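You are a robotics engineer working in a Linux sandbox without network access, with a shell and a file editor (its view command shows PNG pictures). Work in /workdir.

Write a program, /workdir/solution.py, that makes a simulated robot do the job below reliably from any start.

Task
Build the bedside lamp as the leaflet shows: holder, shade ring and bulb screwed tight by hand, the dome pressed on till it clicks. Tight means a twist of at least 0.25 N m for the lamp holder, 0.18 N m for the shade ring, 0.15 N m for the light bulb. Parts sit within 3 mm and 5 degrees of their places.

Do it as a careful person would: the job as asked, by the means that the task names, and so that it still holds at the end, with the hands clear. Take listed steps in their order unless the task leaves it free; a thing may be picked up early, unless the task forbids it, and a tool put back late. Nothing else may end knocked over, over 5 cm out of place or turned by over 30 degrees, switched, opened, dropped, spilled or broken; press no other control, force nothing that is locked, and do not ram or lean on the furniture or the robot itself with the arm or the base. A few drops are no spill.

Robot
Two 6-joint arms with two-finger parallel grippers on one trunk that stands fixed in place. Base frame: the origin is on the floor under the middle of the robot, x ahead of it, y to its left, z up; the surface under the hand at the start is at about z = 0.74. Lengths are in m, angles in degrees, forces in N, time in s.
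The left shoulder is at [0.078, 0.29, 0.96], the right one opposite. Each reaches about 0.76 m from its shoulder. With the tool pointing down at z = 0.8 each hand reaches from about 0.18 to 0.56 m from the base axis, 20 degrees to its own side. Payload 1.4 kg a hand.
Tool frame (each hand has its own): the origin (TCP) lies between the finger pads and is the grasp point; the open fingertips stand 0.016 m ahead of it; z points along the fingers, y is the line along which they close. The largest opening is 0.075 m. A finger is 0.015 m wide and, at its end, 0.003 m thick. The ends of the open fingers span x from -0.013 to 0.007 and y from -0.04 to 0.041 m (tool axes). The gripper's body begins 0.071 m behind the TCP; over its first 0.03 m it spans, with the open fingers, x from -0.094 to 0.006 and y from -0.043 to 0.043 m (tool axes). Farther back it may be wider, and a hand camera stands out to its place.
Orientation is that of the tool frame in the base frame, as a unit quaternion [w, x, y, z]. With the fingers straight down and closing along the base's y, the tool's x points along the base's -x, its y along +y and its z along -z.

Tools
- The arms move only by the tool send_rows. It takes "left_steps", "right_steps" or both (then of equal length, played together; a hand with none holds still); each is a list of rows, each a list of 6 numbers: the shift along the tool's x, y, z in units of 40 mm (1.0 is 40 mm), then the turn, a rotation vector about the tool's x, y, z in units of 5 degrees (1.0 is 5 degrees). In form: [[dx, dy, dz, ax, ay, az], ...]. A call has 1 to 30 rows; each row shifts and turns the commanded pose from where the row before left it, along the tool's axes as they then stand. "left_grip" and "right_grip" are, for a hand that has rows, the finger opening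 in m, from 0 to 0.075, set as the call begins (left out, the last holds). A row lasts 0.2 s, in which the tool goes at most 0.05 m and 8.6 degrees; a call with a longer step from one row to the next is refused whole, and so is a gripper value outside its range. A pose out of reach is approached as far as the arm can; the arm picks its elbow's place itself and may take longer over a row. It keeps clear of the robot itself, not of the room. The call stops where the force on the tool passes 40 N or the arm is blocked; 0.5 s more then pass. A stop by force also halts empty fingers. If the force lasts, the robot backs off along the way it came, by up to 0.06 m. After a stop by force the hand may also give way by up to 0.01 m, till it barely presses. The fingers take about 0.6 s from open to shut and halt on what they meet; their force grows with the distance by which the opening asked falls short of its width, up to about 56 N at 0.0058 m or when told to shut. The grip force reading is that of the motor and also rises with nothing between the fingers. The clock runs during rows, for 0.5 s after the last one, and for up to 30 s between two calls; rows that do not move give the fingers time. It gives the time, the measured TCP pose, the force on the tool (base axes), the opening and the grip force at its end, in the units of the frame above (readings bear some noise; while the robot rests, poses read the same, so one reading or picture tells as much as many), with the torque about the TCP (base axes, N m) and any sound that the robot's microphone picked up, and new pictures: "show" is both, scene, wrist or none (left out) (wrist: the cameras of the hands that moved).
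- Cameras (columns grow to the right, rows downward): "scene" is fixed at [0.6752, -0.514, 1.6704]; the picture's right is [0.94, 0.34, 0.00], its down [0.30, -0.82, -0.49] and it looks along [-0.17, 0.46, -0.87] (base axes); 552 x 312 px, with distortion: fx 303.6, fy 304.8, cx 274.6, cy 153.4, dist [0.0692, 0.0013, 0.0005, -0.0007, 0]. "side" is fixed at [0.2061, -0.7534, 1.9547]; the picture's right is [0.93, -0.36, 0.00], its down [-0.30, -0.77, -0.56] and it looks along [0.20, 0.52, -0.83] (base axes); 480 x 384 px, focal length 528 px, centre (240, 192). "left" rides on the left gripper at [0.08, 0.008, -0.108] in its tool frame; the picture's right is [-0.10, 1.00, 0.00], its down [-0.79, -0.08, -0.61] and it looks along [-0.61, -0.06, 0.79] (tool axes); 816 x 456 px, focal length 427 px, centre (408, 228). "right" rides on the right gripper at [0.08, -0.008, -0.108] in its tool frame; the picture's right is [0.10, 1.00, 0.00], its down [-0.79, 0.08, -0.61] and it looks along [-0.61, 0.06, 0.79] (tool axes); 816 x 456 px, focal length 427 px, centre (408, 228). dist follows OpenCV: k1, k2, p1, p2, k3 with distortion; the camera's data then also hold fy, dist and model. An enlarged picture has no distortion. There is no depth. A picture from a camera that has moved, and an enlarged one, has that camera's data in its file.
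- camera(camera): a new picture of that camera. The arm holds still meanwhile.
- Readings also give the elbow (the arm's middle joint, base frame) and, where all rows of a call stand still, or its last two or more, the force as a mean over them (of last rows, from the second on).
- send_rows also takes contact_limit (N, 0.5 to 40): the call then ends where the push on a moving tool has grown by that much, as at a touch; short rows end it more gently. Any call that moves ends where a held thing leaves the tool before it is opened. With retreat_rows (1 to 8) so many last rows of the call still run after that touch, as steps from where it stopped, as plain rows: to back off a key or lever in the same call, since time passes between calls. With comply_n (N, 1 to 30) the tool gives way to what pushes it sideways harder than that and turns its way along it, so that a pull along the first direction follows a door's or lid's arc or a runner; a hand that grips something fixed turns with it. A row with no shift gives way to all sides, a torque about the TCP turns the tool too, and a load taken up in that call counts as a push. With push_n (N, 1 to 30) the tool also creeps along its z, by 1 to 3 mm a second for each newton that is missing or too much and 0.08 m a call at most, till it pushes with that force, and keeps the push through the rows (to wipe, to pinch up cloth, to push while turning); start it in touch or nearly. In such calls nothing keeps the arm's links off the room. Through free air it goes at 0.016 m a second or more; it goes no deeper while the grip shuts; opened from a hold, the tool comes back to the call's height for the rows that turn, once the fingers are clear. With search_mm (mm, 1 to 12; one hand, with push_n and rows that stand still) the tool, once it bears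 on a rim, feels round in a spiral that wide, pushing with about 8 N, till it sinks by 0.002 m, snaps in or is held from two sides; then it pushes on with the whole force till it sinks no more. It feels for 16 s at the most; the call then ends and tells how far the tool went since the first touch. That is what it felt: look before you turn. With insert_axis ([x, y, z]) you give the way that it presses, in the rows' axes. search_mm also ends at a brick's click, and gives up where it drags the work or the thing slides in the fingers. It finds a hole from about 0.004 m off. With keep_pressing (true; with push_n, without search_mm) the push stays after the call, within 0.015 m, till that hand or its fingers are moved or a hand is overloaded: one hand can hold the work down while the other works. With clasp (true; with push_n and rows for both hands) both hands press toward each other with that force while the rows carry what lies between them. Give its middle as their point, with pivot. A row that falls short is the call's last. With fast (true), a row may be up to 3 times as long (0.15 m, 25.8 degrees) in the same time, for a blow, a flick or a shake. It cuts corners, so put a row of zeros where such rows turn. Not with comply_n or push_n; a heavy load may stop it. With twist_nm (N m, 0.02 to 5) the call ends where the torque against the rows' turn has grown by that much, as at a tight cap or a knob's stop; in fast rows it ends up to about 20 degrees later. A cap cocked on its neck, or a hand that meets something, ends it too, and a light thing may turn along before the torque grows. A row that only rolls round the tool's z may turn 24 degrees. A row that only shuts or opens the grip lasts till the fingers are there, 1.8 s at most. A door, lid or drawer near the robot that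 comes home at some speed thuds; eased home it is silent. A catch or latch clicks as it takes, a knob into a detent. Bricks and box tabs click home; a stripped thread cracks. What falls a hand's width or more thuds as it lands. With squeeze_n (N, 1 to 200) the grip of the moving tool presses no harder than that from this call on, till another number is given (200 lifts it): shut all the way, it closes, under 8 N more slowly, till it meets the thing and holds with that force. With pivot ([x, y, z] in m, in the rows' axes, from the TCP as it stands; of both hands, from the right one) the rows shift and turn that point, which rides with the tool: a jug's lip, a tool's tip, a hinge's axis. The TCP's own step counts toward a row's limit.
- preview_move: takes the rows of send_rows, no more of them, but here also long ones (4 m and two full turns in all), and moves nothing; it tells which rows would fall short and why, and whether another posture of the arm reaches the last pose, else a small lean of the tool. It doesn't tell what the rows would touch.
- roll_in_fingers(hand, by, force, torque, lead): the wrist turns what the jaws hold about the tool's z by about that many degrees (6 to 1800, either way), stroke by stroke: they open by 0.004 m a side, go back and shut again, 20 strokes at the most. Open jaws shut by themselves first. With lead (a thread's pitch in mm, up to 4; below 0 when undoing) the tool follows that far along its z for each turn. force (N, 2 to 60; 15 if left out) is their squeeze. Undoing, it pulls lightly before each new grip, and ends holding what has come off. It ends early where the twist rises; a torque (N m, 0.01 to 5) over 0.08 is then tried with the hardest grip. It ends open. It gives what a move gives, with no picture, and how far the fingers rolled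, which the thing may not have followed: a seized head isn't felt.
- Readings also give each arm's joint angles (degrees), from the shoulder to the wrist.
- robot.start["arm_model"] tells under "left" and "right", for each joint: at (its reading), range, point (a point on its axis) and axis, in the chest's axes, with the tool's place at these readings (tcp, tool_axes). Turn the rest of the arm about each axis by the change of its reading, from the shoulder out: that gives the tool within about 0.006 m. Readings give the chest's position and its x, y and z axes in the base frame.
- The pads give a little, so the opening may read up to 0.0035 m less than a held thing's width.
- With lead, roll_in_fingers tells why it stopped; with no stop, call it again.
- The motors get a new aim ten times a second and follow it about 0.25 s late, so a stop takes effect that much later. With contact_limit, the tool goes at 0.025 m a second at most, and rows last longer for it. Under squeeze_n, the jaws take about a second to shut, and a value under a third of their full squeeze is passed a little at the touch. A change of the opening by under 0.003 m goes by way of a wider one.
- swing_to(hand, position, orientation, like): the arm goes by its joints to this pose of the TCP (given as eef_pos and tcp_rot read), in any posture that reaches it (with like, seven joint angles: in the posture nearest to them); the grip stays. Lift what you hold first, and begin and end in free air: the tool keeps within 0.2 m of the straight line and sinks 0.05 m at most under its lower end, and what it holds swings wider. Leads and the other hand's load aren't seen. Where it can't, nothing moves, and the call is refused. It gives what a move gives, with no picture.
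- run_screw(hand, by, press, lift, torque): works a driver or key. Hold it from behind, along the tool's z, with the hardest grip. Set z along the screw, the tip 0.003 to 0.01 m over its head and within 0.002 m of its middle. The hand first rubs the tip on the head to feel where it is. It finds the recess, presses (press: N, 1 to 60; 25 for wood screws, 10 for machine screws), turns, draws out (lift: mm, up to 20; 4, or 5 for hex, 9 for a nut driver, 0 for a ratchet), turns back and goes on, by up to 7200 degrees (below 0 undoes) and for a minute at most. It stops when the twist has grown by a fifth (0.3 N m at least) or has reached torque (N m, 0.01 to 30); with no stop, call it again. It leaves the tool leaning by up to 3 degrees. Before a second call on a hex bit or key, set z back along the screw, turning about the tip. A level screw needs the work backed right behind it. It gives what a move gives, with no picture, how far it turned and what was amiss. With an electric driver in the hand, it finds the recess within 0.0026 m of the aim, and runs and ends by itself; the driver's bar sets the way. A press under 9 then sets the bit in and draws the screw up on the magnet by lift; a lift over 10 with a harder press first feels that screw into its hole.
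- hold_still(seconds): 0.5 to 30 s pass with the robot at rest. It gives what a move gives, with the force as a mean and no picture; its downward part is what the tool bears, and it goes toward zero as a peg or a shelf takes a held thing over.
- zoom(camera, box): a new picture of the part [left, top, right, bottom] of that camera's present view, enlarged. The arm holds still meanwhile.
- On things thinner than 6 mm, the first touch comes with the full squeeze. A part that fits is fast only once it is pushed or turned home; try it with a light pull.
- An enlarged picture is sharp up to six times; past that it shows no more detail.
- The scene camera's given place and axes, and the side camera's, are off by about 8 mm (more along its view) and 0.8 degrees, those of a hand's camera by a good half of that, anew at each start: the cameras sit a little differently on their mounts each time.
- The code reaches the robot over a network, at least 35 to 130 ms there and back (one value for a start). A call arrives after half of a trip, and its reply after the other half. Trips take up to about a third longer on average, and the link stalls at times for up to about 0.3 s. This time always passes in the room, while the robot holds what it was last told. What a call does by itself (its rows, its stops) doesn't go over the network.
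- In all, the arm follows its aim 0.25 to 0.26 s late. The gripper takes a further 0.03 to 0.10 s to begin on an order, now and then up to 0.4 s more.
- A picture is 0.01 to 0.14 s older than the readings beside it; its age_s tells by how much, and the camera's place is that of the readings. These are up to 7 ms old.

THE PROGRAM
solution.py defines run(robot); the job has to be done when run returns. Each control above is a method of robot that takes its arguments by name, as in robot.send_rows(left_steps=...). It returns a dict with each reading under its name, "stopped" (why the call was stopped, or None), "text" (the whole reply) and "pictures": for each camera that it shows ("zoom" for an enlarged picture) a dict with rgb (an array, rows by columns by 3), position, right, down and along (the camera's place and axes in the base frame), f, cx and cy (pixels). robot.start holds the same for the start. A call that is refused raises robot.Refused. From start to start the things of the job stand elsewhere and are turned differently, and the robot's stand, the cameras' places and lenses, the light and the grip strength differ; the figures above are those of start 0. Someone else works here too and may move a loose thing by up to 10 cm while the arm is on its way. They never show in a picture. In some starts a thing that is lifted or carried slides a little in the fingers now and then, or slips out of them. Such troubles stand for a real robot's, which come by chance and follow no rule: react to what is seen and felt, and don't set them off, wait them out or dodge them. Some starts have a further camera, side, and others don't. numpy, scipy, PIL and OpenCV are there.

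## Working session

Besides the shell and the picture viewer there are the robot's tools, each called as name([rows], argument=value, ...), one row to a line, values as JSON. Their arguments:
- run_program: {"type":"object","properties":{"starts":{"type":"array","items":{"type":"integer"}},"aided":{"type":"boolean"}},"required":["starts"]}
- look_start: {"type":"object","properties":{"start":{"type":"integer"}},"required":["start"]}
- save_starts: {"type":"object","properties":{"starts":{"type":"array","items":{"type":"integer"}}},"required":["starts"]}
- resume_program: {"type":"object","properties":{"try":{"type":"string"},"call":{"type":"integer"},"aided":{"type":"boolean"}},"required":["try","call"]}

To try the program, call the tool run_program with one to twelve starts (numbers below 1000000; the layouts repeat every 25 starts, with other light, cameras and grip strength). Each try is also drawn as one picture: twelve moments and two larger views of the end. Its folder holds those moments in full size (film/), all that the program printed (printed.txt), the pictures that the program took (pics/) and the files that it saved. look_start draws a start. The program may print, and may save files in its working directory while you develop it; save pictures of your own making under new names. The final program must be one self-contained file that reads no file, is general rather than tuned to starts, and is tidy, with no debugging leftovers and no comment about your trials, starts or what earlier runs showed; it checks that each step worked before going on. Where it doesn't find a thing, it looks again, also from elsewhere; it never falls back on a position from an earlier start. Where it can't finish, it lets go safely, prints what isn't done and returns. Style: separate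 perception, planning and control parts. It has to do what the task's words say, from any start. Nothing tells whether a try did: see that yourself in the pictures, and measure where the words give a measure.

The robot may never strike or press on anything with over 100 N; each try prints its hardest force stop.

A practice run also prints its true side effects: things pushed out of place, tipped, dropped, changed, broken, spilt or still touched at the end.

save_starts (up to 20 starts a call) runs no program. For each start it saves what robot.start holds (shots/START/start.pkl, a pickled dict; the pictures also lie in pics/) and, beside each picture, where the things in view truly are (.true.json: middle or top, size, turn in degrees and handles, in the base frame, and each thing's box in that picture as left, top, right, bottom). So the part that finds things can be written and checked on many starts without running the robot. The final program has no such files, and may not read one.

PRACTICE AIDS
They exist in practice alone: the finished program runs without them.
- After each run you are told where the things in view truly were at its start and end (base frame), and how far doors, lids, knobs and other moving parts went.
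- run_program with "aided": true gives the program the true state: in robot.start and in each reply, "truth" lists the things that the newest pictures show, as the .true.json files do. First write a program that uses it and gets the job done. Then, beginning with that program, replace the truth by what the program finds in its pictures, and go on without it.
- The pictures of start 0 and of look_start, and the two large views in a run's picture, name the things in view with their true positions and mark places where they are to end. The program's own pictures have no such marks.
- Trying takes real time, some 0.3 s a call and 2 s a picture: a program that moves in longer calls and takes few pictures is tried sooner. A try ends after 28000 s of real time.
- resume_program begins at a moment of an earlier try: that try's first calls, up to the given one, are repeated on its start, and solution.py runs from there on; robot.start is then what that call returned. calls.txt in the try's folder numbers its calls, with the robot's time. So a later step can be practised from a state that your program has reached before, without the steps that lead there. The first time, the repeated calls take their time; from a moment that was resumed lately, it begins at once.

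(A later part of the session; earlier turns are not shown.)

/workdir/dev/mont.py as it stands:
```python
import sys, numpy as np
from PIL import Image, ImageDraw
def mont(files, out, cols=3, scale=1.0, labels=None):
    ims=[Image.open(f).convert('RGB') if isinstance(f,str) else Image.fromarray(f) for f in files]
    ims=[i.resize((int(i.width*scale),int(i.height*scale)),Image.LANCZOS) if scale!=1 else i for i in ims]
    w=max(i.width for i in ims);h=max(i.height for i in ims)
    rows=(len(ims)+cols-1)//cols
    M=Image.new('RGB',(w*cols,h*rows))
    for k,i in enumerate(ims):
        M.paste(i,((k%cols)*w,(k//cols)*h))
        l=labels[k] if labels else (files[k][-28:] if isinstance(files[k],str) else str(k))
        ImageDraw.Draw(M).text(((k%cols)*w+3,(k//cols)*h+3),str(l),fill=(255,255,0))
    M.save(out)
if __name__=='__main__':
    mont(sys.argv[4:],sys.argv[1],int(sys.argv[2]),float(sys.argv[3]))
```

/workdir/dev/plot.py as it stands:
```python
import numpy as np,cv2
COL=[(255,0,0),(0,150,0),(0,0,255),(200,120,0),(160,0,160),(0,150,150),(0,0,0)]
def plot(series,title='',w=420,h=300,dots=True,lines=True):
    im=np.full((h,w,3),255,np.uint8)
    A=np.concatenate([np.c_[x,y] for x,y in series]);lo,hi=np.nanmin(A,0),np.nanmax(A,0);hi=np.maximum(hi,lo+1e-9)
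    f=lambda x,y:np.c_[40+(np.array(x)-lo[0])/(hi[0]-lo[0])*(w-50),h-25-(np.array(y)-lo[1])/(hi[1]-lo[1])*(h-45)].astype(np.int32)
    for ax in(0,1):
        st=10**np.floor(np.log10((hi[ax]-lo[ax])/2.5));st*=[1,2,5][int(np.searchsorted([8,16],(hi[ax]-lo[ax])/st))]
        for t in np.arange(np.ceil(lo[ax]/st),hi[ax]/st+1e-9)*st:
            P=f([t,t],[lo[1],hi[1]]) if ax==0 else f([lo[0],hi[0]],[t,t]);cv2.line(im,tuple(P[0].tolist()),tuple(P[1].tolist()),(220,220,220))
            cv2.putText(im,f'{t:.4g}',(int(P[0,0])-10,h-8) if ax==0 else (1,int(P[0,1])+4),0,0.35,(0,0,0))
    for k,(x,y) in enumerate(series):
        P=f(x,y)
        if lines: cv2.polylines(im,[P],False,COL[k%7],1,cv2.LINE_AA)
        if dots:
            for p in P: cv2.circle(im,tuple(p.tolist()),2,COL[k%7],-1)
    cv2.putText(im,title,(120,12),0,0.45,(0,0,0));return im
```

```bash
cd /workdir; cat src/c_plan.py src/d_move.py
```

```text
# ======================================================================================
# Planning
# ======================================================================================

class Grasp:
    """The tool's pose in a thing's own frame; any turn of it about the thing's axis does as well."""

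    def __init__(self, position, rotation, width, cost=0.0):
        self.position, self.rotation, self.width, self.cost = position, rotation, width, cost

    @staticmethod
    def of(held, width):
        """The grasp that a thing is in, from where it lies in the tool's frame."""
        return Grasp(-held.position @ held.axes, held.axes.T, width)

    @property
    def opening(self):
        return min(self.width + 22 * MM, OPEN)

    @property
    def retreat(self):
        """The way, in the tool's frame, along which the hand comes and goes."""
        return unit(self.rotation[2] - 0.7 * UP)

    def held(self, thing):
        return thing.moved(np.zeros(3), UP).within(self.position, self.rotation)

    def poses(self, thing, spins):
        spin = thing.axes @ turn(np.multiply.outer(spins, UP))
        return thing.position + spin @ self.position, spin @ self.rotation


# Where the fingers pinch each part: the height on it and its width there, and the spot of the pads (tool x and z), in mm.
PINCHES = {"foot": (60, 9.6, -4, 2), "cover": (29, 26, -1, 9), "collar": (8, 30, 0, 11), "sleeve": (28, 24, -2, 6),
           "bead": (12.5, 40, -1, 8), "spacer": (8, 44, 0, 11), "holder": (32, 37.4, -3, 3), "ring": (10, 50, -1, 9),
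           "bulb": (53.7, 45, -3, 3), "dome": (70, 14.2, 0, 10)}
SPINS = np.arange(0, 360, 12) * DEG


def grasps_for(name, pitches):
    """Grasps of a part, leaning by each of the pitches (degrees, the best first)."""
    grasps = []
    for rank, pitch in enumerate(pitches):
        if name == "shade":
            for sign in (1, -1):
                rotation = turn([-sign * 22 * DEG, 0, 0]) @ tool_axes(0.0, pitch * DEG)
                grasps.append(Grasp(np.array([0, sign * 65.2, 30.5]) * MM - rotation @ [0, 0, 6 * MM], rotation, 2.5 * MM, 0.6 * rank))
        else:
            height, width, x, z = np.array(PINCHES[name]) * MM
            rotation = tool_axes(0.0, pitch * DEG)
            grasps.append(Grasp(UP * height - rotation @ [x, 0, z], rotation, width, 0.6 * rank))
    return grasps


ROBOT_STAND = np.vstack([grid([0.16], np.arange(-0.42, 0.43, 0.015), [0.8, 0.82, 0.84, 0.86]),
                         grid([0.04, 0.08, 0.12], np.arange(-0.42, 0.43, 0.02), [0.86]),
                         grid([-0.01], [-0.03, 0.03], np.arange(0.88, 1.4, 0.03))])


def survey_postures(rig, middle):
    """Joint readings from which the hand camera looks over the table in different ways."""
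    outward = 1 if rig.side == "left" else -1
    for aside, reach, height, swing, tip in ((0.2, 0.22, 0.97, 0, 0), (0.05, 0.28, 0.95, -25, -10), (0, 0.3, 0.96, 35, -20),
                                             (-0.1, 0.3, 0.97, 0, 15), (0, 0.33, 0.94, 10, -30), (0.1, 0.25, 0.97, -10, -5)):
        target = middle + [0, outward * aside, 0]
        way = bearing(target - rig.base)
        position = (rig.base + heading(way) * reach) * [1, 1, 0] + UP * height
        pitch = np.arctan2(length((target - position)[:2]) + 0.08, height + 0.1 - TABLE) + (tip - 28) * DEG
        joints, room = rig.solve(position, tool_axes(way + outward * swing * DEG, max(pitch, 0)))
        if room > 0:
            yield joints


def arm_balls(points):
    """Middles of balls, 45 mm in radius, that cover an arm from its base to its wrist."""
    share = np.linspace(0, 1, 6)[:, None]
    links = [points[..., k, None, :] * (1 - share) + points[..., k + 1, None, :] * share for k in (1, 2)]
    return np.concatenate([points[..., :1, :]] + links + [points[..., 4:, :]], -2)


def outskirts(things, bases):
    """A wall that leans outward round the ground taken by the things: what lies beyond has not been seen."""
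    ring = np.array([heading(angle) for angle in np.arange(0, 360, 30) * DEG])
    ground = np.vstack([thing.position + ring * thing.shape.radius for thing in things] + [base + ring * 0.3 for base in bases])
    corners = ground[ConvexHull(ground[:, :2]).vertices] * [1, 1, 0]
    wall = []
    for a, b in zip(corners, np.roll(corners, -1, 0)):
        outward = unit(np.cross(b - a, UP))
        for height in np.arange(0.02, 0.29, 0.025) if outward[0] > 0.2 else ():
            wall.append(np.linspace(a, b, int(length(b - a) / 0.025) + 2) + outward * (0.03 + 0.7 * height) + UP * (TABLE + height))
    return np.vstack(wall)


class Space:
    """The room that one arm has among the things, the robot's stand and the other arm."""

    def __init__(self, rig, things, fixed, other_frames):
        self.rig = rig
        tcp, tool, points, _ = other_frames
        other_hand = grid(np.linspace(-0.095, 0.1, 7), [-0.065, 0, 0.065], [-0.17, -0.13, -0.1, -0.07])
        other_hand = np.vstack([other_hand[(other_hand[:, 0] < 0.01) | (other_hand[:, 1] == 0)], grid([-0.02, 0.008], [-0.045, 0, 0.045], [-0.03, 0.016])])
        self.points = np.vstack([thing.cloud for thing in things] + [ROBOT_STAND, fixed, other_hand @ tool.T + tcp])
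        self.high_points = self.points[self.points[:, 2] > TABLE + 0.045][::2]
        self.other_balls = arm_balls(points)

    def clearance(self, joints, opening, held=None, table=True):
        """The least gap round the arm, its hand and what it holds, for each row of joint readings; 40 mm at the most."""
        gaps = []
        fingers = np.vstack([(block.corners + [0, opening / 2, 0]) * [1, sign, 1] for block in FINGER for sign in (1, -1)])
        corners = np.vstack([fingers, PALM.corners, CAMERA.corners] + ([] if held is None else [held.cloud]))
        for tcp, tool, points, _ in zip(*self.rig.frames(np.atleast_2d(joints))):
            balls = arm_balls(points)
            own = np.vstack([self.points, balls[:3] + unit(tcp - balls[:3]) * 0.045]) - tcp
            own = own[length(own) < 0.22] @ tool
            gap = [0.04, length(balls[:, None] - self.other_balls).min() - 0.1, length(balls[-4:, None] - self.high_points).min() - 0.045]
            near = [block.distance(own) for block in (PALM, WRIST, CAMERA)] + [block.distance(from_pad(own, opening)) for block in FINGER]
            near += [block.distance((self.other_balls - tcp) @ tool) - 0.055 for block in (PALM, WRIST, CAMERA)]
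            if held is not None:
                near.append(held.shape.distance((own - held.position) @ held.axes))
            near.append(tcp[2] + (corners if table else CAMERA.corners) @ tool[2] - TABLE)
            gaps.append(min(min(gap), np.concatenate(near).min()))
        return np.array(gaps)

    def leg_is_free(self, a, b, opening, held, ends):
        """Whether a straight joint-space leg keeps its distance; next to the route's ends less is asked."""
        tcp, tool = self.rig.frames(np.linspace(a, b, 5))[:2]
        sweep = length(np.diff(tcp, axis=0)).sum() + 0.1 * length(turn_vector(tool[0].T @ tool[-1]))
        joints = np.linspace(a, b, int(sweep / 0.015) + 2)
        tcp = self.rig.frames(joints)[0]
        needed = np.min([np.full(len(tcp), 0.018)] + [gap - 2 * MM + 0.15 * length(tcp - end) for end, gap in ends], 0)
        order = np.argsort(np.arange(len(joints)) % 4, kind="stable")
        return all(self.clearance(joints[k], opening, held)[0] >= needed[k] for k in order)

    def route(self, start, goal, opening, held=None):
        """Joint readings to pass through on a free way from start to goal."""
        ends = [(self.rig.frames(q)[0], min(self.clearance(q, opening, held)[0], 0.018)) for q in (start, goal)]
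        nodes = [start, goal]
        for joints in (start, goal, (start + goal) / 2):
            tcp, tool = self.rig.frames(joints)[:2]
            back = unit((self.rig.base - tcp) * [1, 1, 0])
            for up, inward, tip in ((0.05, 0, 0), (0.1, 0, 0), (0.05, 0.08, 0), (0.12, 0.1, 0), (0.1, 0.03, 20), (0.17, 0.05, 25), (0.25, 0.1, 40)):
                via, room = self.rig.solve(tcp + UP * up + back * inward, turn(np.cross(UP, back) * tip * DEG) @ tool, joints)
                if room > 1 * DEG:
                    nodes.append(via)
        nodes += [np.array([angle, *folded]) for angle in np.linspace(start[0], goal[0], 3)
                  for folded in np.array([[-5, 110, 50, 90, 0], [0, 85, 50, 90, 0]]) * DEG]
        nodes = np.array(nodes)
        cost = length((nodes[:, None] - nodes) * [1, 1, 1, 0.6, 0.4, 0.3]) + 0.1
        checked = set()
        while True:
            way = cheapest_way(cost)
            if way is None:
                raise Trouble("the %s arm has no free way" % self.rig.side)
            for leg in zip(way, way[1:]):
                if leg not in checked and not self.leg_is_free(*nodes[list(leg)], opening, held, ends):
                    cost[leg] = np.inf
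                    break
                checked.add(leg)
            else:
                return nodes[way[1:]]

    def choose(self, grasp, stops, opening, carrying, spins=SPINS, needed=3 * MM, taste=None):
        """The best turn of a grasp about the thing's axis, for the thing at each of the stops in turn.

        Gives (merit, spin, joint readings at the stops), or None.
        """
        solved = [self.rig.solve(*grasp.poses(stop, spins)) for stop in stops]
        joints, room = np.stack([s[0] for s in solved], 1), np.min([s[1] for s in solved], 0)
        merit = np.minimum(room / (12 * DEG), 1) * 3 - length(joints[:, 0, 4:] - [90 * DEG, 0]) - grasp.cost
        merit = merit if taste is None else merit + taste(joints)
        best = None
        for k in sorted(np.flatnonzero(room > 2 * DEG), key=lambda k: -merit[k]):
            if best and merit[k] + 4 < best[0]:
                break
            gap = self.clearance(joints[k], opening, grasp.held(stops[0]) if carrying else None, table=False).min()
            score = merit[k] + 4 * min(gap / 0.015, 1)
            if gap > needed and (best is None or score > best[0]):
                best = score, spins[k], joints[k]
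        return best

    def sweep(self, grasp, thing):
        """The longest clockwise turn of a grasp about the thing's axis, as joint readings 6 degrees apart."""
        joints, room = self.rig.solve(*grasp.poses(thing, -np.arange(0, 360, 6) * DEG))
        free = room > 4 * DEG
        free[free] = self.clearance(joints[free], grasp.opening) > 8 * MM
        first = np.argmin(free)
        joints, free = np.roll(joints, -first, 0), np.roll(free, -first)
        run = max(np.split(np.arange(len(free)), np.flatnonzero(~free)), key=len)
        return joints[run[1:]]

    def lookout(self, target, elevation, doubt, blinds, joints_now):
        """Joint readings from which the hand camera sees a point well, looking across the direction of doubt."""
        around, distance, rise = grid(np.arange(-72, 73, 12) * DEG, [0.24, 0.28, 0.33, 0.39], np.array([0, 8, 18]) * DEG).T
        around = around + bearing(self.rig.base - target)
        eyes = target + distance[:, None] * apply(turn(np.multiply.outer(around, UP)) @ turn(np.multiply.outer(elevation + rise, [0, -1, 0])), [1, 0, 0])
        rotations = tool_axes(around + np.pi, 66 * DEG - elevation - rise)
        joints, room = self.rig.solve(eyes - rotations @ self.rig.eye, rotations)
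        merit = 3 * np.sin(around - bearing(doubt)) ** 2 - 5 * distance - 2 * rise - 0.3 * length(joints - joints_now)
        for k in sorted(np.flatnonzero(room > 3 * DEG), key=lambda k: -merit[k]):
            if not any(blind.hides(target[None], eyes[k])[0] for blind in blinds) and self.clearance(joints[k], OPEN)[0] > 0.03:
                return joints[k]
        raise Trouble("the %s camera has no place to watch from" % self.rig.side)


def deepest(held, radius):
    """How far a rod may rise through a held part, from its underside, before it nears the hand's body."""
    heights = np.arange(0, 0.15, MM)
    rod = held.at(heights[:, None])
    return heights[np.cumprod(np.min([block.distance(rod) for block in (PALM, WRIST, CAMERA)], 0) > radius + 6 * MM) > 0][-1]


def cheapest_way(cost):
    """The nodes on the cheapest way from node 0 to node 1, or None."""
    total, before = cost[0].copy(), np.zeros(len(cost), int)
    for _ in range(4):
        through = total[:, None] + cost
        better = through.min(0) < total
        total, before = np.where(better, through.min(0), total), np.where(better, through.argmin(0), before)
    if np.isinf(total[1]):
        return None
    way = [1]
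    while way[0]:
        way.insert(0, int(before[way[0]]))
    return way


# ======================================================================================
# Control
# ======================================================================================

class Hand:
    """Moves one arm. Each joint stops short of its aim by a friction band, so aims are set that much ahead."""

    BACKLASH = 0.15 * DEG
    JERKINESS = np.array([0.12, 0.14, 0.17, 0.11, 0.11, 0.08]) * DEG

    def __init__(self, robot, rig):
        self.robot, self.rig, self.side = robot, rig, rig.side
        self.band = np.array([0.36, 1.0, 0.9, 1.05, 0.52, 0.44]) * DEG
        self.lead, self.slack = np.zeros(6), 0.0
        self.held = self.grasp = None
        self.joints = self.aim = rig.chain.measured(robot.start, self.side)
        self.note(robot.start)

    @property
    def posture(self):
        return np.array([self.joints, np.concatenate([[self.slack], (self.aim - self.joints)[1:] / self.band[1:]])])

    @property
    def sag(self):
        """How far a load or a contact holds each joint back, beyond its friction."""
        return self.aim - self.joints - self.lead

    @property
    def pose(self):
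        return self.rig.tool(self.posture)

    @property
    def load(self):
        """What the hand holds, as it lies in the room."""
        return self.held.carried(*self.pose)

    @property
    def body(self):
        return Gripper(self.pose, self.opening, 3 * MM)

    def note(self, reply):
        joints = self.rig.chain.measured(reply, self.side)
        self.slack = np.clip(self.slack + (joints - self.joints)[0] / self.BACKLASH, -1, 1)
        self.joints, self.reply = joints, reply
        self.opening = reply[self.side + "_finger_gap"]
        self.force, self.torque = np.array(reply[self.side + "_wrist_force"]), np.array(reply[self.side + "_wrist_torque"])

    def rows(self, aims):
        """Rows that lead through the aims, each short enough, and the aims that they end at."""
        while True:
            position, rotation = self.rig.chain.pose(aims)
            back = inverse(rotation[:-1])
            shifts, turns = apply(back, np.diff(position, axis=0)), turn_vector(back @ rotation[1:])
            long = np.flatnonzero((length(shifts) > 0.045) | (length(turns) > 8 * DEG))
            if not len(long):
                return np.hstack([shifts / 0.04, turns / (5 * DEG)]), aims[1:]
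            aims = np.insert(aims, long + 1, (aims[long] + aims[long + 1]) / 2, 0)

    def send(self, rows, **options):
        if "grip" in options:
            options[self.side + "_grip"] = float(options.pop("grip"))
        reply = self.robot.send_rows(**{self.side + "_steps": np.asarray(rows, float).tolist()}, **options)
        self.note(reply)
        if reply["stopped"]:
            self.aim, self.lead = self.joints, np.zeros(6)
        return reply["stopped"]

    def follow(self, path, rest=2, **options):
        """Drives the joints through a list of readings, keeping up the present strain. Gives the reason if it was stopped."""
        path = np.vstack([self.joints, path])
        steps = np.diff(path, axis=0)
        lead, aims = self.lead, [self.joints + self.lead]
        for k, step in enumerate(steps):
            lead = np.where(np.abs(step) > 1e-5, np.sign(step) * self.band, lead)
            if k == 0 and np.abs(lead - self.lead).max() > 0.3 * DEG:
                aims.append(path[0] + 0.85 * lead + 0.15 * self.lead)
            aims.append(path[k + 1] + lead)
        sag = self.sag
        stopped = self.play(np.array(aims[1:] + aims[-1:] * rest) + sag, **options)
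        if not stopped:
            driven, way = np.abs(steps).max(0) > 1e-5, np.sign(lead)
            excess = (self.aim - self.joints - sag - lead) * way
            turned = driven & (way * self.lead < -0.7 * self.band) & (np.abs(steps).sum(0) < 8 * DEG) & (np.abs(excess) < 0.6 * DEG)
            self.band = np.clip(self.band + 0.08 * excess * turned, 0.2 * DEG, 1.6 * DEG)
            self.lead = np.where(driven, way * (self.band + 0.4 * np.clip(excess, -0.2 * DEG, 0.2 * DEG)), lead)
        return stopped

    def play(self, aims, **options):
        """Sends the arm's aim through a list of joint angles."""
        rows, aims = self.rows(np.vstack([self.aim, aims]))
        for first in range(0, len(rows), 30):
            stopped = self.send(rows[first:first + 30], **options)
            if stopped:
                return stopped
        self.aim = aims[-1]
        return None

    def relax(self):
        """Takes back the strain that a load or a contact has built up."""
        self.play(np.linspace(self.aim, self.joints, 4)[1:])
        self.lead = np.clip(self.aim - self.joints, -self.band, self.band)

    def readings_for(self, joints):
        """The readings at which the links stand at these play-free angles, coming from where they are."""
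        play = self.rig.errors[Rig.PLAY]
        links = np.vstack([self.joints + self.posture[1] * play, joints])
        taken, readings = self.posture[1], []
        for link, step in zip(links[1:], np.diff(links, axis=0)):
            taken = np.where(np.abs(step) > 0.02 * DEG, np.sign(step), taken)
            readings.append(link - taken * play)
        return np.array(readings)

    def travel(self, way, **options):
        """Moves briskly along straight joint-space legs, easing in and out."""
        way = np.vstack([self.joints, way])
        fine = np.vstack([np.linspace(a, b, 20, endpoint=False) for a, b in zip(way, way[1:])] + [way[-1]])
        position, rotation = self.rig.chain.pose(fine)
        effort = np.maximum(length(np.diff(position, axis=0)) / 0.03, length(turn_vector(inverse(rotation[:-1]) @ rotation[1:])) / (6.5 * DEG))
        effort = np.concatenate([[0], np.cumsum(effort)])
        share = np.linspace(0, 1, int(1.25 * effort[-1]) + 4)[1:]
        marks = effort[-1] * (share - 0.1 * np.sin(2 * np.pi * share))
        return self.follow(self.readings_for(np.stack([np.interp(marks, effort, column) for column in fine.T], 1)), **options)

    def slide(self, position, rotation=None, pace=6 * MM, **options):
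        """Moves the tool along a straight line, a pace per row."""
        here, now = self.pose
        twist = turn_vector((now if rotation is None else rotation) @ now.T)
        share = np.linspace(0, 1, int(max(length(position - here) / pace, length(twist) / (3 * DEG))) + 2)[1:, None]
        joints, room = self.rig.solve(here + share * (position - here), turn(share * twist) @ now, self.joints)
        if room.min() < 0:
            raise Trouble("a pose is out of the %s arm's reach" % self.side)
        return self.follow(self.readings_for(joints), **options)

    def settle(self, position, rotation, point=np.zeros(3), across=0.5 * MM, upright=1.0 * MM, turned=0.7 * DEG, along=UP, tries=8):
        """Nudges a point of the tool to where this pose has it, each time with the joints that promise most.

        across is the miss allowed beside a steep line of direction along, and upright the miss in height.
        """
        weight = np.diag(1 / np.array([across, across, upright] + [turned] * 3))
        weight[:2, 2] = -along[:2] / along[2] / across
        choices = (np.arange(1, 64)[:, None] >> np.arange(6) & 1).astype(float)
        for attempt in range(tries + 1):
            here, now = self.pose
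            spot = here + now @ point
            miss = weight @ np.concatenate([position + rotation @ point - spot, turn_vector(rotation @ now.T)])
            if max(length(miss[:2]), abs(miss[2]), length(miss[3:])) < 1 or attempt == tries:
                break
            points, axes = self.rig.frames(self.joints)[2:]
            effect = weight @ np.hstack([np.cross(axes, spot - points), axes]).T
            effects = effect * choices[:, None]
            steps = np.linalg.solve(inverse(effects) @ effects + np.eye(6) / (3 * DEG) ** 2, (miss @ effects)[..., None])[..., 0]
            noise = (length(effect.T) * self.JERKINESS) ** 2 * np.where(steps * self.lead < 0, 2, 1) * choices
            step = steps[(length(miss - steps @ effect.T) ** 2 + noise.sum(1)).argmin()]
            taken = self.posture[1]
            self.follow([self.joints + step - np.where(step != 0, np.sign(step) - taken, 0) * self.rig.errors[Rig.PLAY]], rest=1)
        return length(miss)

    @property
    def fall(self):
        """How the held part's underside moves for each radian of the shoulder's lowering joint."""
        points, axes = self.rig.frames(self.joints)[2:]
        return np.cross(axes[1], self.load.position - points[1])

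    def sink(self, depth):
        """Lowers the held part by the shoulder alone, which keeps it on a known line; the other joints are left to yield."""
        step = np.array([0, -depth / self.fall[2], 0, 0, 0, 0])
        lead = np.sign(step) * self.band
        aim = self.aim + lead - self.lead
        self.lead = lead
        self.play(np.linspace(0.15 * self.aim + 0.85 * aim, aim + step, int(abs(depth) / (1.5 * MM)) + 2))

    def grip(self, opening, squeeze=200, rows=1):
        return self.send(np.zeros((rows, 6)), grip=opening, squeeze_n=squeeze)

    def look(self, target=None, magnification=2.5):
        """A picture from the hand camera, enlarged round a target if one is given."""
        if target is None:
            picture = self.robot.camera(camera=self.side)["pictures"][self.side]
        else:
            whole = self.robot.start["pictures"][self.side]
            position, axes = self.rig.camera(self.posture)
            local, size = (target - position) @ axes, np.array(whole["rgb"].shape[1::-1])
            half = np.round(size / magnification / 2)
            middle = np.clip(np.round(local[:2] / local[2] * whole["f"] + size / 2), half, size - half)
            picture = self.robot.zoom(camera=self.side, box=[int(v) for v in (*(middle - half), *(middle + half))])["pictures"]["zoom"]
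        return View(picture, self.rig, self.posture, self.opening)
```

```bash
cd /workdir; cat src/e_job.py; cat dev/harness.py; cat dev/exp_stack.py; cat dev/load.py
```

```text
# ======================================================================================
# The job
# ======================================================================================

class Step:
    """One step of the leaflet. Heights are given in millimetres above the table.

    seat is where the part's underside ends; it is led in at its own height tip over a mouth of the lamp,
    and is caught once it has sunk by lead_in. watch is the elevation from which the other camera sees that.
    """

    def __init__(self, name, seat, mouth, pitches, tip=0, lead_in=3, watch=12, squeeze=20, twist=None):
        self.name, self.pitches, self.squeeze, self.twist = name, pitches, squeeze, twist
        self.seat, self.mouth, self.tip, self.lead_in, self.watch = seat * MM, mouth * MM, tip * MM, lead_in * MM, watch * DEG


LEANING = (30, 40, 20, 46, 10, 0)
STEPS = [Step("cover", 2, 141.5, (42, 34, 50, 26, 18), tip=14.5, squeeze=35, watch=8),
         Step("collar", 36.2, 141.5, LEANING),
         Step("sleeve", 47.2, 141.5, LEANING),
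         Step("bead", 87.2, 141.5, LEANING),
         Step("collar", 111.2, 141.5, LEANING),
         Step("spacer", 122.2, 141.5, LEANING),
         Step("holder", 132, 141.5, LEANING, twist=0.25),
         Step("shade", 146, 176, (20, 35, 5, 50), watch=35, squeeze=45),
         Step("ring", 148, 176, LEANING, watch=32, twist=0.18),
         Step("bulb", 150, 176, LEANING, watch=32, twist=0.15),
         Step("dome", 180.5, 185.5, (40, 30, 50, 20, 60), squeeze=45)]


def parked(side):
    return np.array([50 if side == "left" else -50, -5, 110, 50, 90, 0]) * DEG


class Job:
    def __init__(self, robot):
        self.robot = robot
        self.hands = [Hand(robot, Rig(robot.start, side)) for side in SIDES]
        self.calibration = Calibration([hand.rig for hand in self.hands])
        self.loose, self.lamp, self.wall = [], [], np.zeros((0, 3))

    # ---- Knowing where things are ----

    def things(self, *but):
        return [thing for thing in self.loose + self.lamp if thing not in but]

    def partner(self, hand):
        return self.hands[hand is self.hands[0]]

    def look(self, hand, target=None):
        view, partner = hand.look(target), self.partner(hand)
        view.blinds.append(partner.body)
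        return view

    def survey(self):
        for hand in self.hands:
            hand.travel([parked(hand.side)], grip=OPEN)
        self.loose = self.first_look()
        self.wall = outskirts(self.loose, [hand.rig.base for hand in self.hands])
        middle = np.mean([thing.position for thing in self.loose], 0)
        for hand in self.hands:
            views = []
            for joints in survey_postures(hand.rig, middle):
                hand.travel([joints], rest=4)
                views.append(self.look(hand))
            hand.travel([parked(hand.side)])
            found = find_fingers(hand.rig, views)
            for number, view in enumerate(views):
                view.refresh()
                if number < 2:
                    align_view(view, self.loose)
                self.learn(view, 3 * MM)
            log(hand.side, 'fingers', round(found, 2), hand.rig.errors[:6] / DEG, hand.rig.errors[12:18] * 1000)  #dev
        foot = next(thing for thing in self.loose if thing.name == "foot")
        self.loose.remove(foot)
        self.lamp = [foot.moved(foot.position)]

    def learn(self, view, spread=1.5 * MM):
        """Improves the calibration with the loose things that a view shows."""
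        for thing in self.loose:
            fit = Fit(view, [thing], spread, self.things(thing))
            if fit.count > 25 and fit.support > 0.55:
                self.calibration.add(thing, fit)
        self.calibration.solve(4)
        view.refresh()

    def shift_lamp(self, shift):
        self.lamp = [thing.moved(thing.position + shift * [1, 1, 0]) for thing in self.lamp]

    def check_grip(self, hand, view, pivot=None):
        """Finds how the held part lies in the fingers."""
        if abs(hand.opening - hand.grasp.width + 1.5 * MM) > 3 * MM:
            raise Trouble("the %s is not in the fingers" % hand.held.name)
        fit = fit_in_hand(view, hand.load, self.lamp, pivot)
        log('  inhand', (fit.thing.within(*hand.pose).middle - hand.held.middle) * 1000, np.cross(hand.held.axis, fit.thing.within(*hand.pose).axis) / DEG, 'sup', round(fit.support, 2), fit.count, 'gap', hand.opening * 1000)  #dev
        snap(view, [fit.thing], hand.held.name + '_held')  #dev
        if fit.support < 0.4:
            raise Trouble("the %s is not seen in the fingers" % hand.held.name)
        hand.held = fit.thing.within(*hand.pose)
        return fit

    # ---- Getting about ----

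    def space(self, hand, *but, partner_parked=False):
        partner = self.partner(hand)
        return Space(hand.rig, self.things(*but), self.wall, partner.rig.frames(parked(partner.side) if partner_parked else partner.joints))

    def park(self, hand):
        if np.abs(hand.joints - parked(hand.side)).max() > 5 * DEG:
            self.goto(hand, parked(hand.side))

    def goto(self, hand, joints, **options):
        way = self.space(hand).route(hand.joints, joints, max(hand.opening, options.get("grip", 0)), hand.held)
        if hand.travel(way, **options):
            raise Trouble("the %s arm was stopped on its way" % hand.side)

    def make_room(self, hand, joints):
        """Parks the other arm if it is near where this one is going."""
        partner = self.partner(hand)
        way = np.linspace(hand.joints, joints, 8)
        if Space(hand.rig, [], self.wall[:0], partner.rig.frames(partner.joints)).clearance(way, OPEN, table=False).min() < 0.035:
            self.park(partner)

    # ---- Picking up ----

    def plan_pick(self, things, pitches, stops):
        """The hand, thing, grasp and spin that suit both the picking and the stops that follow."""
        best = None
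        for hand in self.hands:
            there = self.space(hand, *self.lamp, *things, partner_parked=True)
            for grasp in grasps_for(things[0].name, pitches):
                later = there.choose(grasp, stops, grasp.opening, False)
                for thing in things if later else ():
                    here = self.space(hand, thing, partner_parked=True)
                    now = here.choose(grasp, [thing, thing.moved(thing.position + UP * 0.04)], grasp.opening, False)
                    if now and (best is None or now[0] + later[0] > best[0]):
                        best = now[0] + later[0], hand, thing, grasp, now[1]
        if best is None:
            raise Trouble("no hand can take the %s" % things[0].name)
        return best[1:]

    def reach_for(self, hand, thing, grasp, spin):
        """Brings the open fingers round a thing. Gives the thing as this hand sees it."""
        position, rotation = grasp.poses(thing, spin)
        back = rotation @ grasp.retreat
        joints = hand.rig.solve(position + back * 0.05, rotation)[0]
        self.make_room(hand, joints)
        self.goto(hand, joints, grip=grasp.opening, rest=3)
        view = self.look(hand)
        self.learn(view)
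        fit = Fit(view, [thing], [4 * MM, 4 * MM, 0.3 * MM], self.things(thing))
        log('PICK', thing.name, hand.side, 'cost', grasp.cost, 'q', joints / DEG, 'local', (fit.thing.position - thing.position) * 1000, 'sup', round(fit.support, 2), fit.count)  #dev
        snap(view, [fit.thing], thing.name + '_hover')  #dev
        if fit.support < 0.45:
            raise Trouble("the %s is not where it was" % thing.name)
        position, rotation = grasp.poses(fit.thing, spin)
        hand.slide(position + back * 8 * MM, rotation)
        hand.slide(position + UP * MM, rotation, pace=3 * MM)
        hand.settle(position, rotation, across=1 * MM, upright=0.8 * MM, turned=1.2 * DEG)
        log('  at', (hand.pose[0] - position) * 1000, short(hand))  #dev
        return fit.thing

    def take(self, hand, thing, grasp, squeeze):
        """Shuts the fingers on a thing that they stand round."""
        hand.grip(0, squeeze)
        hand.grip(0, squeeze, rows=2)
        held = thing.within(*hand.pose)
        held.position[1] = grasp.held(thing).position[1]
        hand.held, hand.grasp = held, grasp

    def pick(self, things, step, stops):
        hand, thing, grasp, spin = self.plan_pick(things, step.pitches, stops)
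        seen = self.reach_for(hand, thing, grasp, spin)
        self.take(hand, seen, grasp, step.squeeze)
        self.loose.remove(thing)
        position, rotation = hand.pose
        for _ in range(2):
            hand.slide(position + UP * 0.035, rotation, rest=3)
            if hand.pose[0][2] > position[2] + 0.03:
                break
        log('  up', (hand.pose[0] - position) * 1000, 'strain', hand.sag / DEG, short(hand))  #dev
        self.check_grip(hand, self.look(hand))
        return hand

    def let_go(self, hand, back=0.05):
        hand.grip(hand.grasp.opening, rows=2)
        position, rotation = hand.pose
        hand.held = None
        hand.slide(position + rotation @ hand.grasp.retreat * back, rotation, rest=3)

    # ---- Putting a part on the lamp ----

    def on_lamp(self, name, height):
        return Thing(name, self.lamp[0].at(height))

    def upright_pose(self, hand, point, height):
        """The tool's pose that stands the held part upright, with its own height at a point."""
        rotation = turn_onto(hand.load.axis, UP) @ hand.pose[1]
        return point - rotation @ hand.held.at(height), rotation

    def measure(self, hand, step, mouth, watcher):
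        """Lets one hand's camera tell where the lamp's mouth is from the held part."""
        if watcher is hand:
            view = self.look(hand)
            part = self.check_grip(hand, view, step.tip)
        else:
            view = self.look(watcher, (mouth.point + hand.load.middle) / 2)
            part = Fit(view, [hand.load], 2.5 * MM, self.things(), 1 * DEG, step.tip)
        tip = hand.load.at(step.tip)
        shift = part.point + mouth.point - tip - self.lamp[0].at(step.mouth)
        spread = np.sqrt(np.diag(mouth.covariance)) + 0.7 * MM
        lamp = Fit(view, [thing.moved(thing.position + shift) for thing in self.lamp], spread, self.loose + [part.thing], 0.3 * DEG, step.mouth)
        if min(part.support, lamp.support) > 0.4:
            mouth.sight(tip, part, lamp)
        log('    view', 'own' if watcher is hand else 'obs', (part.point - lamp.point) * 1000, 'sup', round(part.support, 2), part.count, round(lamp.support, 2), lamp.count, 'tilt', part.thing.axis[:2] / DEG, '=>', (tip - mouth.point) * 1000, '+-', np.sqrt(np.diag(mouth.covariance)) * 1000, 'true', true_offset(self, step))  #dev
        snap(view, [part.thing] + lamp.things, step.name + ('_own' if watcher is hand else '_obs'))  #dev

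    def gauge(self, hand, step, mouth):
        """Measures with both cameras, moving the watching one if need be, until the mouth's place is sure."""
        watcher = self.partner(hand)
        self.measure(hand, step, mouth, hand)
        for attempt in range(4):
            eye = watcher.rig.camera(watcher.posture)[0]
            if attempt or length(np.cross(unit(mouth.point - eye), watcher.pose[1][:, 2])) > 0.5 or length(mouth.point - eye) > 0.42:
                post = self.space(watcher).lookout(mouth.point, step.watch, mouth.doubt, self.loose, watcher.joints)
                self.goto(watcher, post, grip=OPEN, rest=3)
            self.measure(hand, step, mouth, watcher)
            if length(mouth.doubt) < 0.45 * MM:
                return
        if length(mouth.doubt) > 1.2 * MM:
            raise Trouble("the lamp is not seen under the %s" % step.name)

    def lead_in(self, hand, step):
        """Carries the held part over the lamp and lets it into its mouth. Gives the mouth's place for this arm."""
        grasp, entry = Grasp.of(hand.held, hand.grasp.width), step.mouth - step.tip
        stops = [self.on_lamp(step.name, height) for height in (step.mouth + 0.02, entry, max(step.seat, entry - 0.08))]
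        choice = self.space(hand, *self.lamp, partner_parked=True).choose(grasp, stops, grasp.opening, False)
        if choice is None:
            raise Trouble("the %s cannot be brought to the lamp" % step.name)
        self.make_room(hand, choice[2][0])
        self.goto(hand, choice[2][0], rest=3)
        log('MATE', step.name, choice[2][1] / DEG)  #dev
        mouth = Estimate(self.lamp[0].at(step.mouth), 3 * MM)
        self.gauge(hand, step, mouth)
        for attempt in range(4):
            for _ in range(6):
                offset, line = hand.load.at(step.tip) - mouth.point, hand.fall / hand.fall[2]
                if length(offset - line * offset[2]) < 0.45 * MM and 0.5 * MM < offset[2] < 9 * MM and hand.load.axis[2] > np.cos(2 * DEG):
                    break
                before = hand.pose[0]
                position, rotation = self.upright_pose(hand, mouth.point + line * np.clip(offset[2], 3 * MM, 6 * MM), step.tip)
                if length(position - before) > 6 * MM:
                    hand.slide(position, rotation)
                miss = hand.settle(position, rotation, hand.held.at(step.tip), across=0.3 * MM, upright=1.5 * MM, turned=1 * DEG, along=line)
                log('  settled', miss, short(hand))  #dev
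                mouth.blur(0.15 * MM + 0.02 * length(hand.pose[0] - before))
                self.gauge(hand, step, mouth)
            hand.sink(offset[2] + step.lead_in + 3 * MM)
            if mouth.point[2] - hand.load.at(step.tip)[2] < step.lead_in:
                hand.sink(3 * MM)
            log('  sunk', (hand.load.at(step.tip) - mouth.point) * 1000, short(hand))  #dev
            mouth.blur(0.25 * MM)
            self.gauge(hand, step, mouth)
            if mouth.point[2] - hand.load.at(step.tip)[2] > step.lead_in - 0.5 * MM:
                return mouth.point
            hand.sink(-10 * MM)
        raise Trouble("the %s did not go on" % step.name)

    def slide_on(self, step):
        """Threads a part on and lets it down to its seat."""
        hand = self.pick_for(step)
        mouth = self.lead_in(hand, step)
        lowest = max(step.seat + 1 * MM, step.mouth - deepest(hand.held, 5 * MM))
        goal = mouth + UP * (lowest - step.mouth)
        for point in np.linspace(hand.load.position, goal, int(length(goal - hand.load.position) / 0.04) + 2)[1:]:
            hand.slide(*self.upright_pose(hand, point * UP + goal * [1, 1, 0], 0))
            log('  down', (hand.load.position - point) * 1000, short(hand))  #dev
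        log('  drop', (lowest - step.seat) * 1000)  #dev
        self.let_go(hand)
        self.lamp.append(self.on_lamp(step.name, step.seat))
        self.check_seat(hand, step)

    def check_seat(self, hand, step):
        view = self.look(hand)
        fit = Fit(view, self.lamp[:-1], [2 * MM, 2 * MM, 1 * MM], self.loose + self.lamp[-1:])
        part = Fit(view, [self.lamp[-1].moved(fit.thing.at(step.seat))], [0.5 * MM, 0.5 * MM, 4 * MM], self.loose + fit.things)
        log('SEAT', step.name, (part.thing.position - fit.thing.at(step.seat)) * 1000, round(part.support, 2), round(fit.support, 2), tru(self.robot.last, 'foot', step.name))  #dev
        snap(view, fit.things + [part.thing], step.name + '_seat')  #dev

    def pick_for(self, step):
        entry = step.mouth - step.tip
        stops = [self.on_lamp(step.name, height) for height in (step.mouth + 0.025, max(step.seat, entry - 0.08))]
        return self.pick([thing for thing in self.loose if thing.name == step.name], step, stops)
# dev only
import pickle, time, sys
sys.path.insert(0,'/workdir/dev')
np.set_printoptions(linewidth=200,suppress=True,precision=1)
NAMES={'lamp foot':'foot','foot cover':'cover','brass collar':'collar','wooden sleeve':'sleeve','green bead':'bead','dark spacer':'spacer','lamp holder':'holder','lamp shade':'shade','shade ring':'ring','light bulb':'bulb','opal dome':'dome','bulb stand':'stand'}
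def true_things(truth):
    return [Thing(NAMES[t['name']],t['centre'][:2]+[t['foot_top_z'][0]]) for t in truth if t['name'] in NAMES]
def show(view,things,name=None,gamma=0.6,others=()):
    im=(255*(view.rgb/255)**gamma).astype(np.uint8)
    for t in things:
        P,N=view.outline(t,[o for o in list(things)+list(others) if o is not t],spacing=4)
        for u in view.project(P).round().astype(int): im[u[1],u[0]]=(255,0,0)
    if name: cv2.imwrite(name,im[...,::-1])
    return im
def short(h):
    r=h.reply;side=h.side
    return f"t {r['clock']} F {r[side+'_wrist_force']} M {r[side+'_wrist_torque']} gap {r[side+'_finger_gap']} "+(str(r['stopped'])[:80] if r['stopped'] else '')+' | '.join(l for l in r['text'].split('\n') if not l.startswith(('left_','right_','chest','clock','left joints','right joints','truth','stopped')))[:200]
T0=time.time()
def log(*a): print(*[round(x,2) if isinstance(x,float) else x for x in a],flush=True)
SN=[0]
def snap(view,things,tag):
    SN[0]+=1;cv2.imwrite(f'v{SN[0]:03d}_{tag}.jpg',show(view,things)[...,::-1],[cv2.IMWRITE_JPEG_QUALITY,92])
    if KEEP:
        import copy;v=copy.copy(view);v.image=None;dump((v,things),f'v{SN[0]:03d}_{tag}.pkl')
KEEP=True
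def true_offset(job,step):
    T=true_things(job.robot.last.get('truth',[]));F=[t for t in T if t.name=='foot'] or [t for t in true_things(job.robot.known.values()) if t.name=='foot']
    A=[t for t in T if t.name==step.name]
    if not F or not A: return None
    m=F[0].at(step.mouth);return min((a.at(step.tip)-m for a in A),key=length)*1000
def tru(r,*names):
    return '; '.join(f"{NAMES.get(t['name'])} {np.array(t['centre'][:2]+[t['foot_top_z'][0]])*1000} tilt {t['tilt']} yaw {t['yaw']}" for t in r.get('truth',[]) if NAMES.get(t['name']) in names)
class Counting:
    def __init__(s,robot,n=0): s.r=robot;s.n=n;s.start=robot.start;s.Refused=robot.Refused;s.last=robot.start;s.known={t['name']:t for t in robot.start.get('truth',[])};s.spent={}
    def __getattr__(s,k):
        f=getattr(s.r,k)
        def g(*a,**kw):
            s.n+=1;t=time.time();r=f(*a,**kw);s.spent[k]=s.spent.get(k,0)+np.array([1,time.time()-t])
            if r.get('truth'): s.last=r;s.known.update({t['name']:t for t in r['truth']})
            return r
        return g
def dump(obj,name):
    import types
    m=sys.modules.setdefault(Thing.__module__,types.ModuleType('m'));m.__dict__.update({k:v for k,v in globals().items() if isinstance(v,type)})
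    class P(pickle.Pickler):
        def persistent_id(s,o): return 'robot' if isinstance(o,Counting) else ('S'+[k for k in SHAPES if SHAPES[k] is o][0]) if isinstance(o,Shape) and o in SHAPES.values() else None
    P(open(name,'wb')).dump(obj)
def undump(name,robot):
    class U(pickle.Unpickler):
        def persistent_load(s,p): return robot if p=='robot' else SHAPES[p[1:]]
        def find_class(s,m,n): return globals()[n] if n in globals() and not m.startswith(('numpy','scipy')) else super().find_class(m,n)
    return U(open(name,'rb')).load()
Job.first_look=lambda s:true_things(s.robot.start['truth'])
def run(robot):
    robot=Counting(robot);job=Job(robot)
    try:
        job.survey()
        for step in STEPS[:6]: job.slide_on(step)
    finally: log('real',time.time()-T0,'cpu',time.process_time(),robot.spent)
import glob
for f in sorted(glob.glob('/workdir/src/*.py'))+['/workdir/dev/harness.py']: exec(compile(open(f).read(),f,'exec'))
from mont import mont
from plot import plot
from truth import truth
```

```bash
cd /workdir; cat dev/exp.py; cat dev/truth.py dev/mont.py dev/plot.py; ls runs | tail -20; cat runs/026_start1/printed.txt | head -60; head -c 1500 runs/026_start1/calls.txt
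```

```text
def run(robot):
    robot=Counting(robot);job=Job(robot);h=job.hands[0];rng=np.random.default_rng(0);out=[]
    job.hands[1].travel([parked('right')])
    R,z,p=.5,.93,30
    q0=h.rig.solve(h.rig.base*[1,1,0]+heading(0)*R+UP*z,tool_axes(0.,p*DEG))[0];h.travel([q0]);p0,R0=h.rig.chain.pose(q0)
    for tag,mask,n,back in(('all14',[1]*6,14,.6),('all7',[1]*6,7,.6),('all3',[1]*6,3,.6),('w6',[0,0,0,1,1,0],6,.6),('w3',[0,0,0,1,1,0],3,.6),('w1',[0,0,0,1,1,0],1,.6),('w3s',[0,0,0,1,1,0],3,.2)):
        mask=np.array(mask);P=[]
        for k in range(11):
            end=q0+h.band*mask;far=q0-(h.band+back*DEG)*mask
            h.play(np.vstack([np.linspace(h.aim,far,n+1)[1:],[far],np.linspace(far,end,n+1)[1:],[end]]))
            p,Rr=h.rig.chain.pose(h.joints);P.append(np.r_[(h.joints-q0)/DEG*100,(p-p0)*1000,turn_vector(Rr@R0.T)/DEG*10]);out.append((tag,h.aim.copy(),h.joints.copy(),h.force,h.torque))
        P=np.array(P)[1:];print(tag,'mean',P.mean(0),'\n   sd',P.std(0),'\n   dsd',np.diff(P,axis=0).std(0)/1.41)
    pickle.dump(out,open('out.pkl','wb'))
import json,numpy as np
def truth(s):
    T={}
    for c in ['scene','side','left','right']:
        for t in json.load(open(f'/workdir/shots/{s}/pics/000_{c}.true.json'))['things']:
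            T[(t['name'],tuple(t['centre']))]=t
    return list(T.values())
import sys, numpy as np
from PIL import Image, ImageDraw
def mont(files, out, cols=3, scale=1.0, labels=None):
    ims=[Image.open(f).convert('RGB') if isinstance(f,str) else Image.fromarray(f) for f in files]
    ims=[i.resize((int(i.width*scale),int(i.height*scale)),Image.LANCZOS) if scale!=1 else i for i in ims]
    w=max(i.width for i in ims);h=max(i.height for i in ims)
    rows=(len(ims)+cols-1)//cols
    M=Image.new('RGB',(w*cols,h*rows))
    for k,i in enumerate(ims):
        M.paste(i,((k%cols)*w,(k//cols)*h))
        l=labels[k] if labels else (files[k][-28:] if isinstance(files[k],str) else str(k))
        ImageDraw.Draw(M).text(((k%cols)*w+3,(k//cols)*h+3),str(l),fill=(255,255,0))
    M.save(out)
if __name__=='__main__':
    mont(sys.argv[4:],sys.argv[1],int(sys.argv[2]),float(sys.argv[3]))
import numpy as np,cv2
COL=[(255,0,0),(0,150,0),(0,0,255),(200,120,0),(160,0,160),(0,150,150),(0,0,0)]
def plot(series,title='',w=420,h=300,dots=True,lines=True):
    im=np.full((h,w,3),255,np.uint8)
    A=np.concatenate([np.c_[x,y] for x,y in series]);lo,hi=np.nanmin(A,0),np.nanmax(A,0);hi=np.maximum(hi,lo+1e-9)
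    f=lambda x,y:np.c_[40+(np.array(x)-lo[0])/(hi[0]-lo[0])*(w-50),h-25-(np.array(y)-lo[1])/(hi[1]-lo[1])*(h-45)].astype(np.int32)
    for ax in(0,1):
        st=10**np.floor(np.log10((hi[ax]-lo[ax])/2.5));st*=[1,2,5][int(np.searchsorted([8,16],(hi[ax]-lo[ax])/st))]
        for t in np.arange(np.ceil(lo[ax]/st),hi[ax]/st+1e-9)*st:
            P=f([t,t],[lo[1],hi[1]]) if ax==0 else f([lo[0],hi[0]],[t,t]);cv2.line(im,tuple(P[0].tolist()),tuple(P[1].tolist()),(220,220,220))
            cv2.putText(im,f'{t:.4g}',(int(P[0,0])-10,h-8) if ax==0 else (1,int(P[0,1])+4),0,0.35,(0,0,0))
    for k,(x,y) in enumerate(series):
        P=f(x,y)
        if lines: cv2.polylines(im,[P],False,COL[k%7],1,cv2.LINE_AA)
        if dots:
            for p in P: cv2.circle(im,tuple(p.tolist()),2,COL[k%7],-1)
    cv2.putText(im,title,(120,12),0,0.45,(0,0,0));return im
012_start6
013_start6
014_start1
015_start6
016_start0
017_start6
018_start6
019_start11
019_start20
019_start4
020_start20
021_start20
022_start17
022_start23
023_start23
024_start1
024_start23
025_start23
026_start1
026_start23
all14 mean [ -2.1 -53.8  26.9  90.3   0.9  10.1  -4.5   0.1   1.6  -0.4   6.3   1.1] 
   sd [12.3 34.8 27.1 36.6 10.8 13.9  1.9  0.9  2.4  0.7  2.8  0.6] 
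   dsd [11.1  8.8 22.4 17.4 11.2 12.7  0.7  0.8  1.6  0.8  2.1  0.5]
all7 mean [ -11.2 -123.7   60.5  126.4   -6.3   -2.5   -7.1    0.8    5.    -0.4    6.3    0.6] 
   sd [10.8 11.9 47.2 29.8 11.9  6.2  1.1  0.9  2.2  1.2  2.6  0.7] 
   dsd [11.4  5.1 51.9 33.1  9.6  5.5  1.1  0.8  2.4  0.8  2.4  0.6]
all3 mean [  -6.7 -143.2  104.2   94.4   -4.3    3.2   -7.7    0.4    4.5   -0.5    5.5    0.7] 
   sd [14.1 10.5 70.1 34.3  7.   9.1  1.8  1.1  3.   0.7  3.2  1.2] 
   dsd [11.2  7.  63.7 30.8  5.4 10.7  1.7  0.9  3.1  0.6  3.3  1.1]
w6 mean [ -30.3 -169.9  145.7   88.9  -18.9    2.1   -9.1    2.     4.4   -1.8    6.5    2.3] 
   sd [ 5.1  6.   1.3 18.6  2.7  2.7  0.7  0.4  0.4  0.1  1.5  0.7] 
   dsd [ 4.3  1.7  1.3 17.2  1.9  2.   0.7  0.4  0.3  0.1  1.7  0.4]
w3 mean [ -26.8 -185.4  144.8  113.   -19.1    0.1  -10.     1.7    5.4   -1.7    7.2    1.7] 
   sd [ 6.   3.3  1.7 24.1  2.3  1.1  1.   0.5  0.5  0.2  2.6  0.5] 
   dsd [ 7.3  1.4  1.  21.8  2.2  1.4  0.9  0.6  0.3  0.2  2.2  0.7]
w1 mean [ -30.2 -191.   152.    94.   -21.3   -0.3   -9.5    2.     5.7   -1.8    5.5    1.9] 
   sd [ 5.2  2.5  4.5 20.3  2.6  1.   0.8  0.4  0.3  0.2  1.9  0.5] 
   dsd [ 4.9  2.2  2.9 17.6  2.8  0.9  0.7  0.4  0.4  0.2  1.8  0.4]
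w3s mean [ -23.3 -198.2  154.    88.    -1.1    1.2   -9.3    2.     6.3   -0.2    4.4    2.4] 
   sd [ 4.   0.9  1.4 22.7  1.1  1.   0.9  0.4  0.4  0.1  2.3  0.4] 
   dsd [ 4.2  0.7  1.4 21.   1.3  1.1  0.8  0.4  0.3  0.1  2.1  0.4]
1 3.8 s send_rows
2 8.2 s send_rows
3 14.8 s send_rows
4 21.5 s send_rows
5 28.1 s send_rows
6 34.7 s send_rows
7 41.3 s send_rows
8 47.9 s send_rows
9 54.6 s send_rows
10 61.2 s send_rows
11 67.8 s send_rows
12 74.4 s send_rows
13 81.0 s send_rows
14 84.8 s send_rows
15 88.6 s send_rows
16 92.4 s send_rows
17 96.2 s send_rows
18 100.0 s send_rows
19 103.8 s send_rows
20 107.8 s send_rows
21 111.6 s send_rows
22 115.4 s send_rows
23 119.2 s send_rows
24 123.0 s send_rows
25 125.3 s send_rows
26 127.5 s send_rows
27 129.7 s send_rows
28 131.9 s send_rows
29 134.1 s send_rows
30 136.3 s send_rows
31 138.5 s send_rows
32 140.7 s send_rows
33 143.0 s send_rows
34 145.2 s send_rows
35 147.4 s send_rows
36 150.8 s send_rows
37 154.2 s send_rows
38 157.7 s send_rows
39 161.1 s send_rows
40 164.5 s send_rows
41 167.9 s send_rows
42 171.3 s send_rows
43 174.7 s send_rows
44 178.1 s send_rows
45 181.5 s send_rows
46 184.9 s send_rows
47 187.1 s send_rows
48 189.3 s send_rows
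49 191.5 s send_rows
50 193.9 s send_rows
51 196.1 s send_rows
52 198.3 s send_rows
53 200.5 s send_rows
54 202.8 s send_rows
55 204.9 s send_rows
56 207.2 s send_rows
57 209.4 s send_rows
58 210.8 s send_rows
59 212.2 s send_rows
60 213.6 s send_rows
61 215.0 s send_rows
62 216.4 s send_rows
63 217.8 s send_rows
64 219.2 s send_rows
65 220.6 s send_rows
66 222.0 s send_rows
67 223.4 s send_rows
68 224.8 s send_rows
69 227.0 s send_rows
70 229.2 s send_rows
71 231.5 s send_rows
72 233.7 s send_rows
73 236.0 s send_
```

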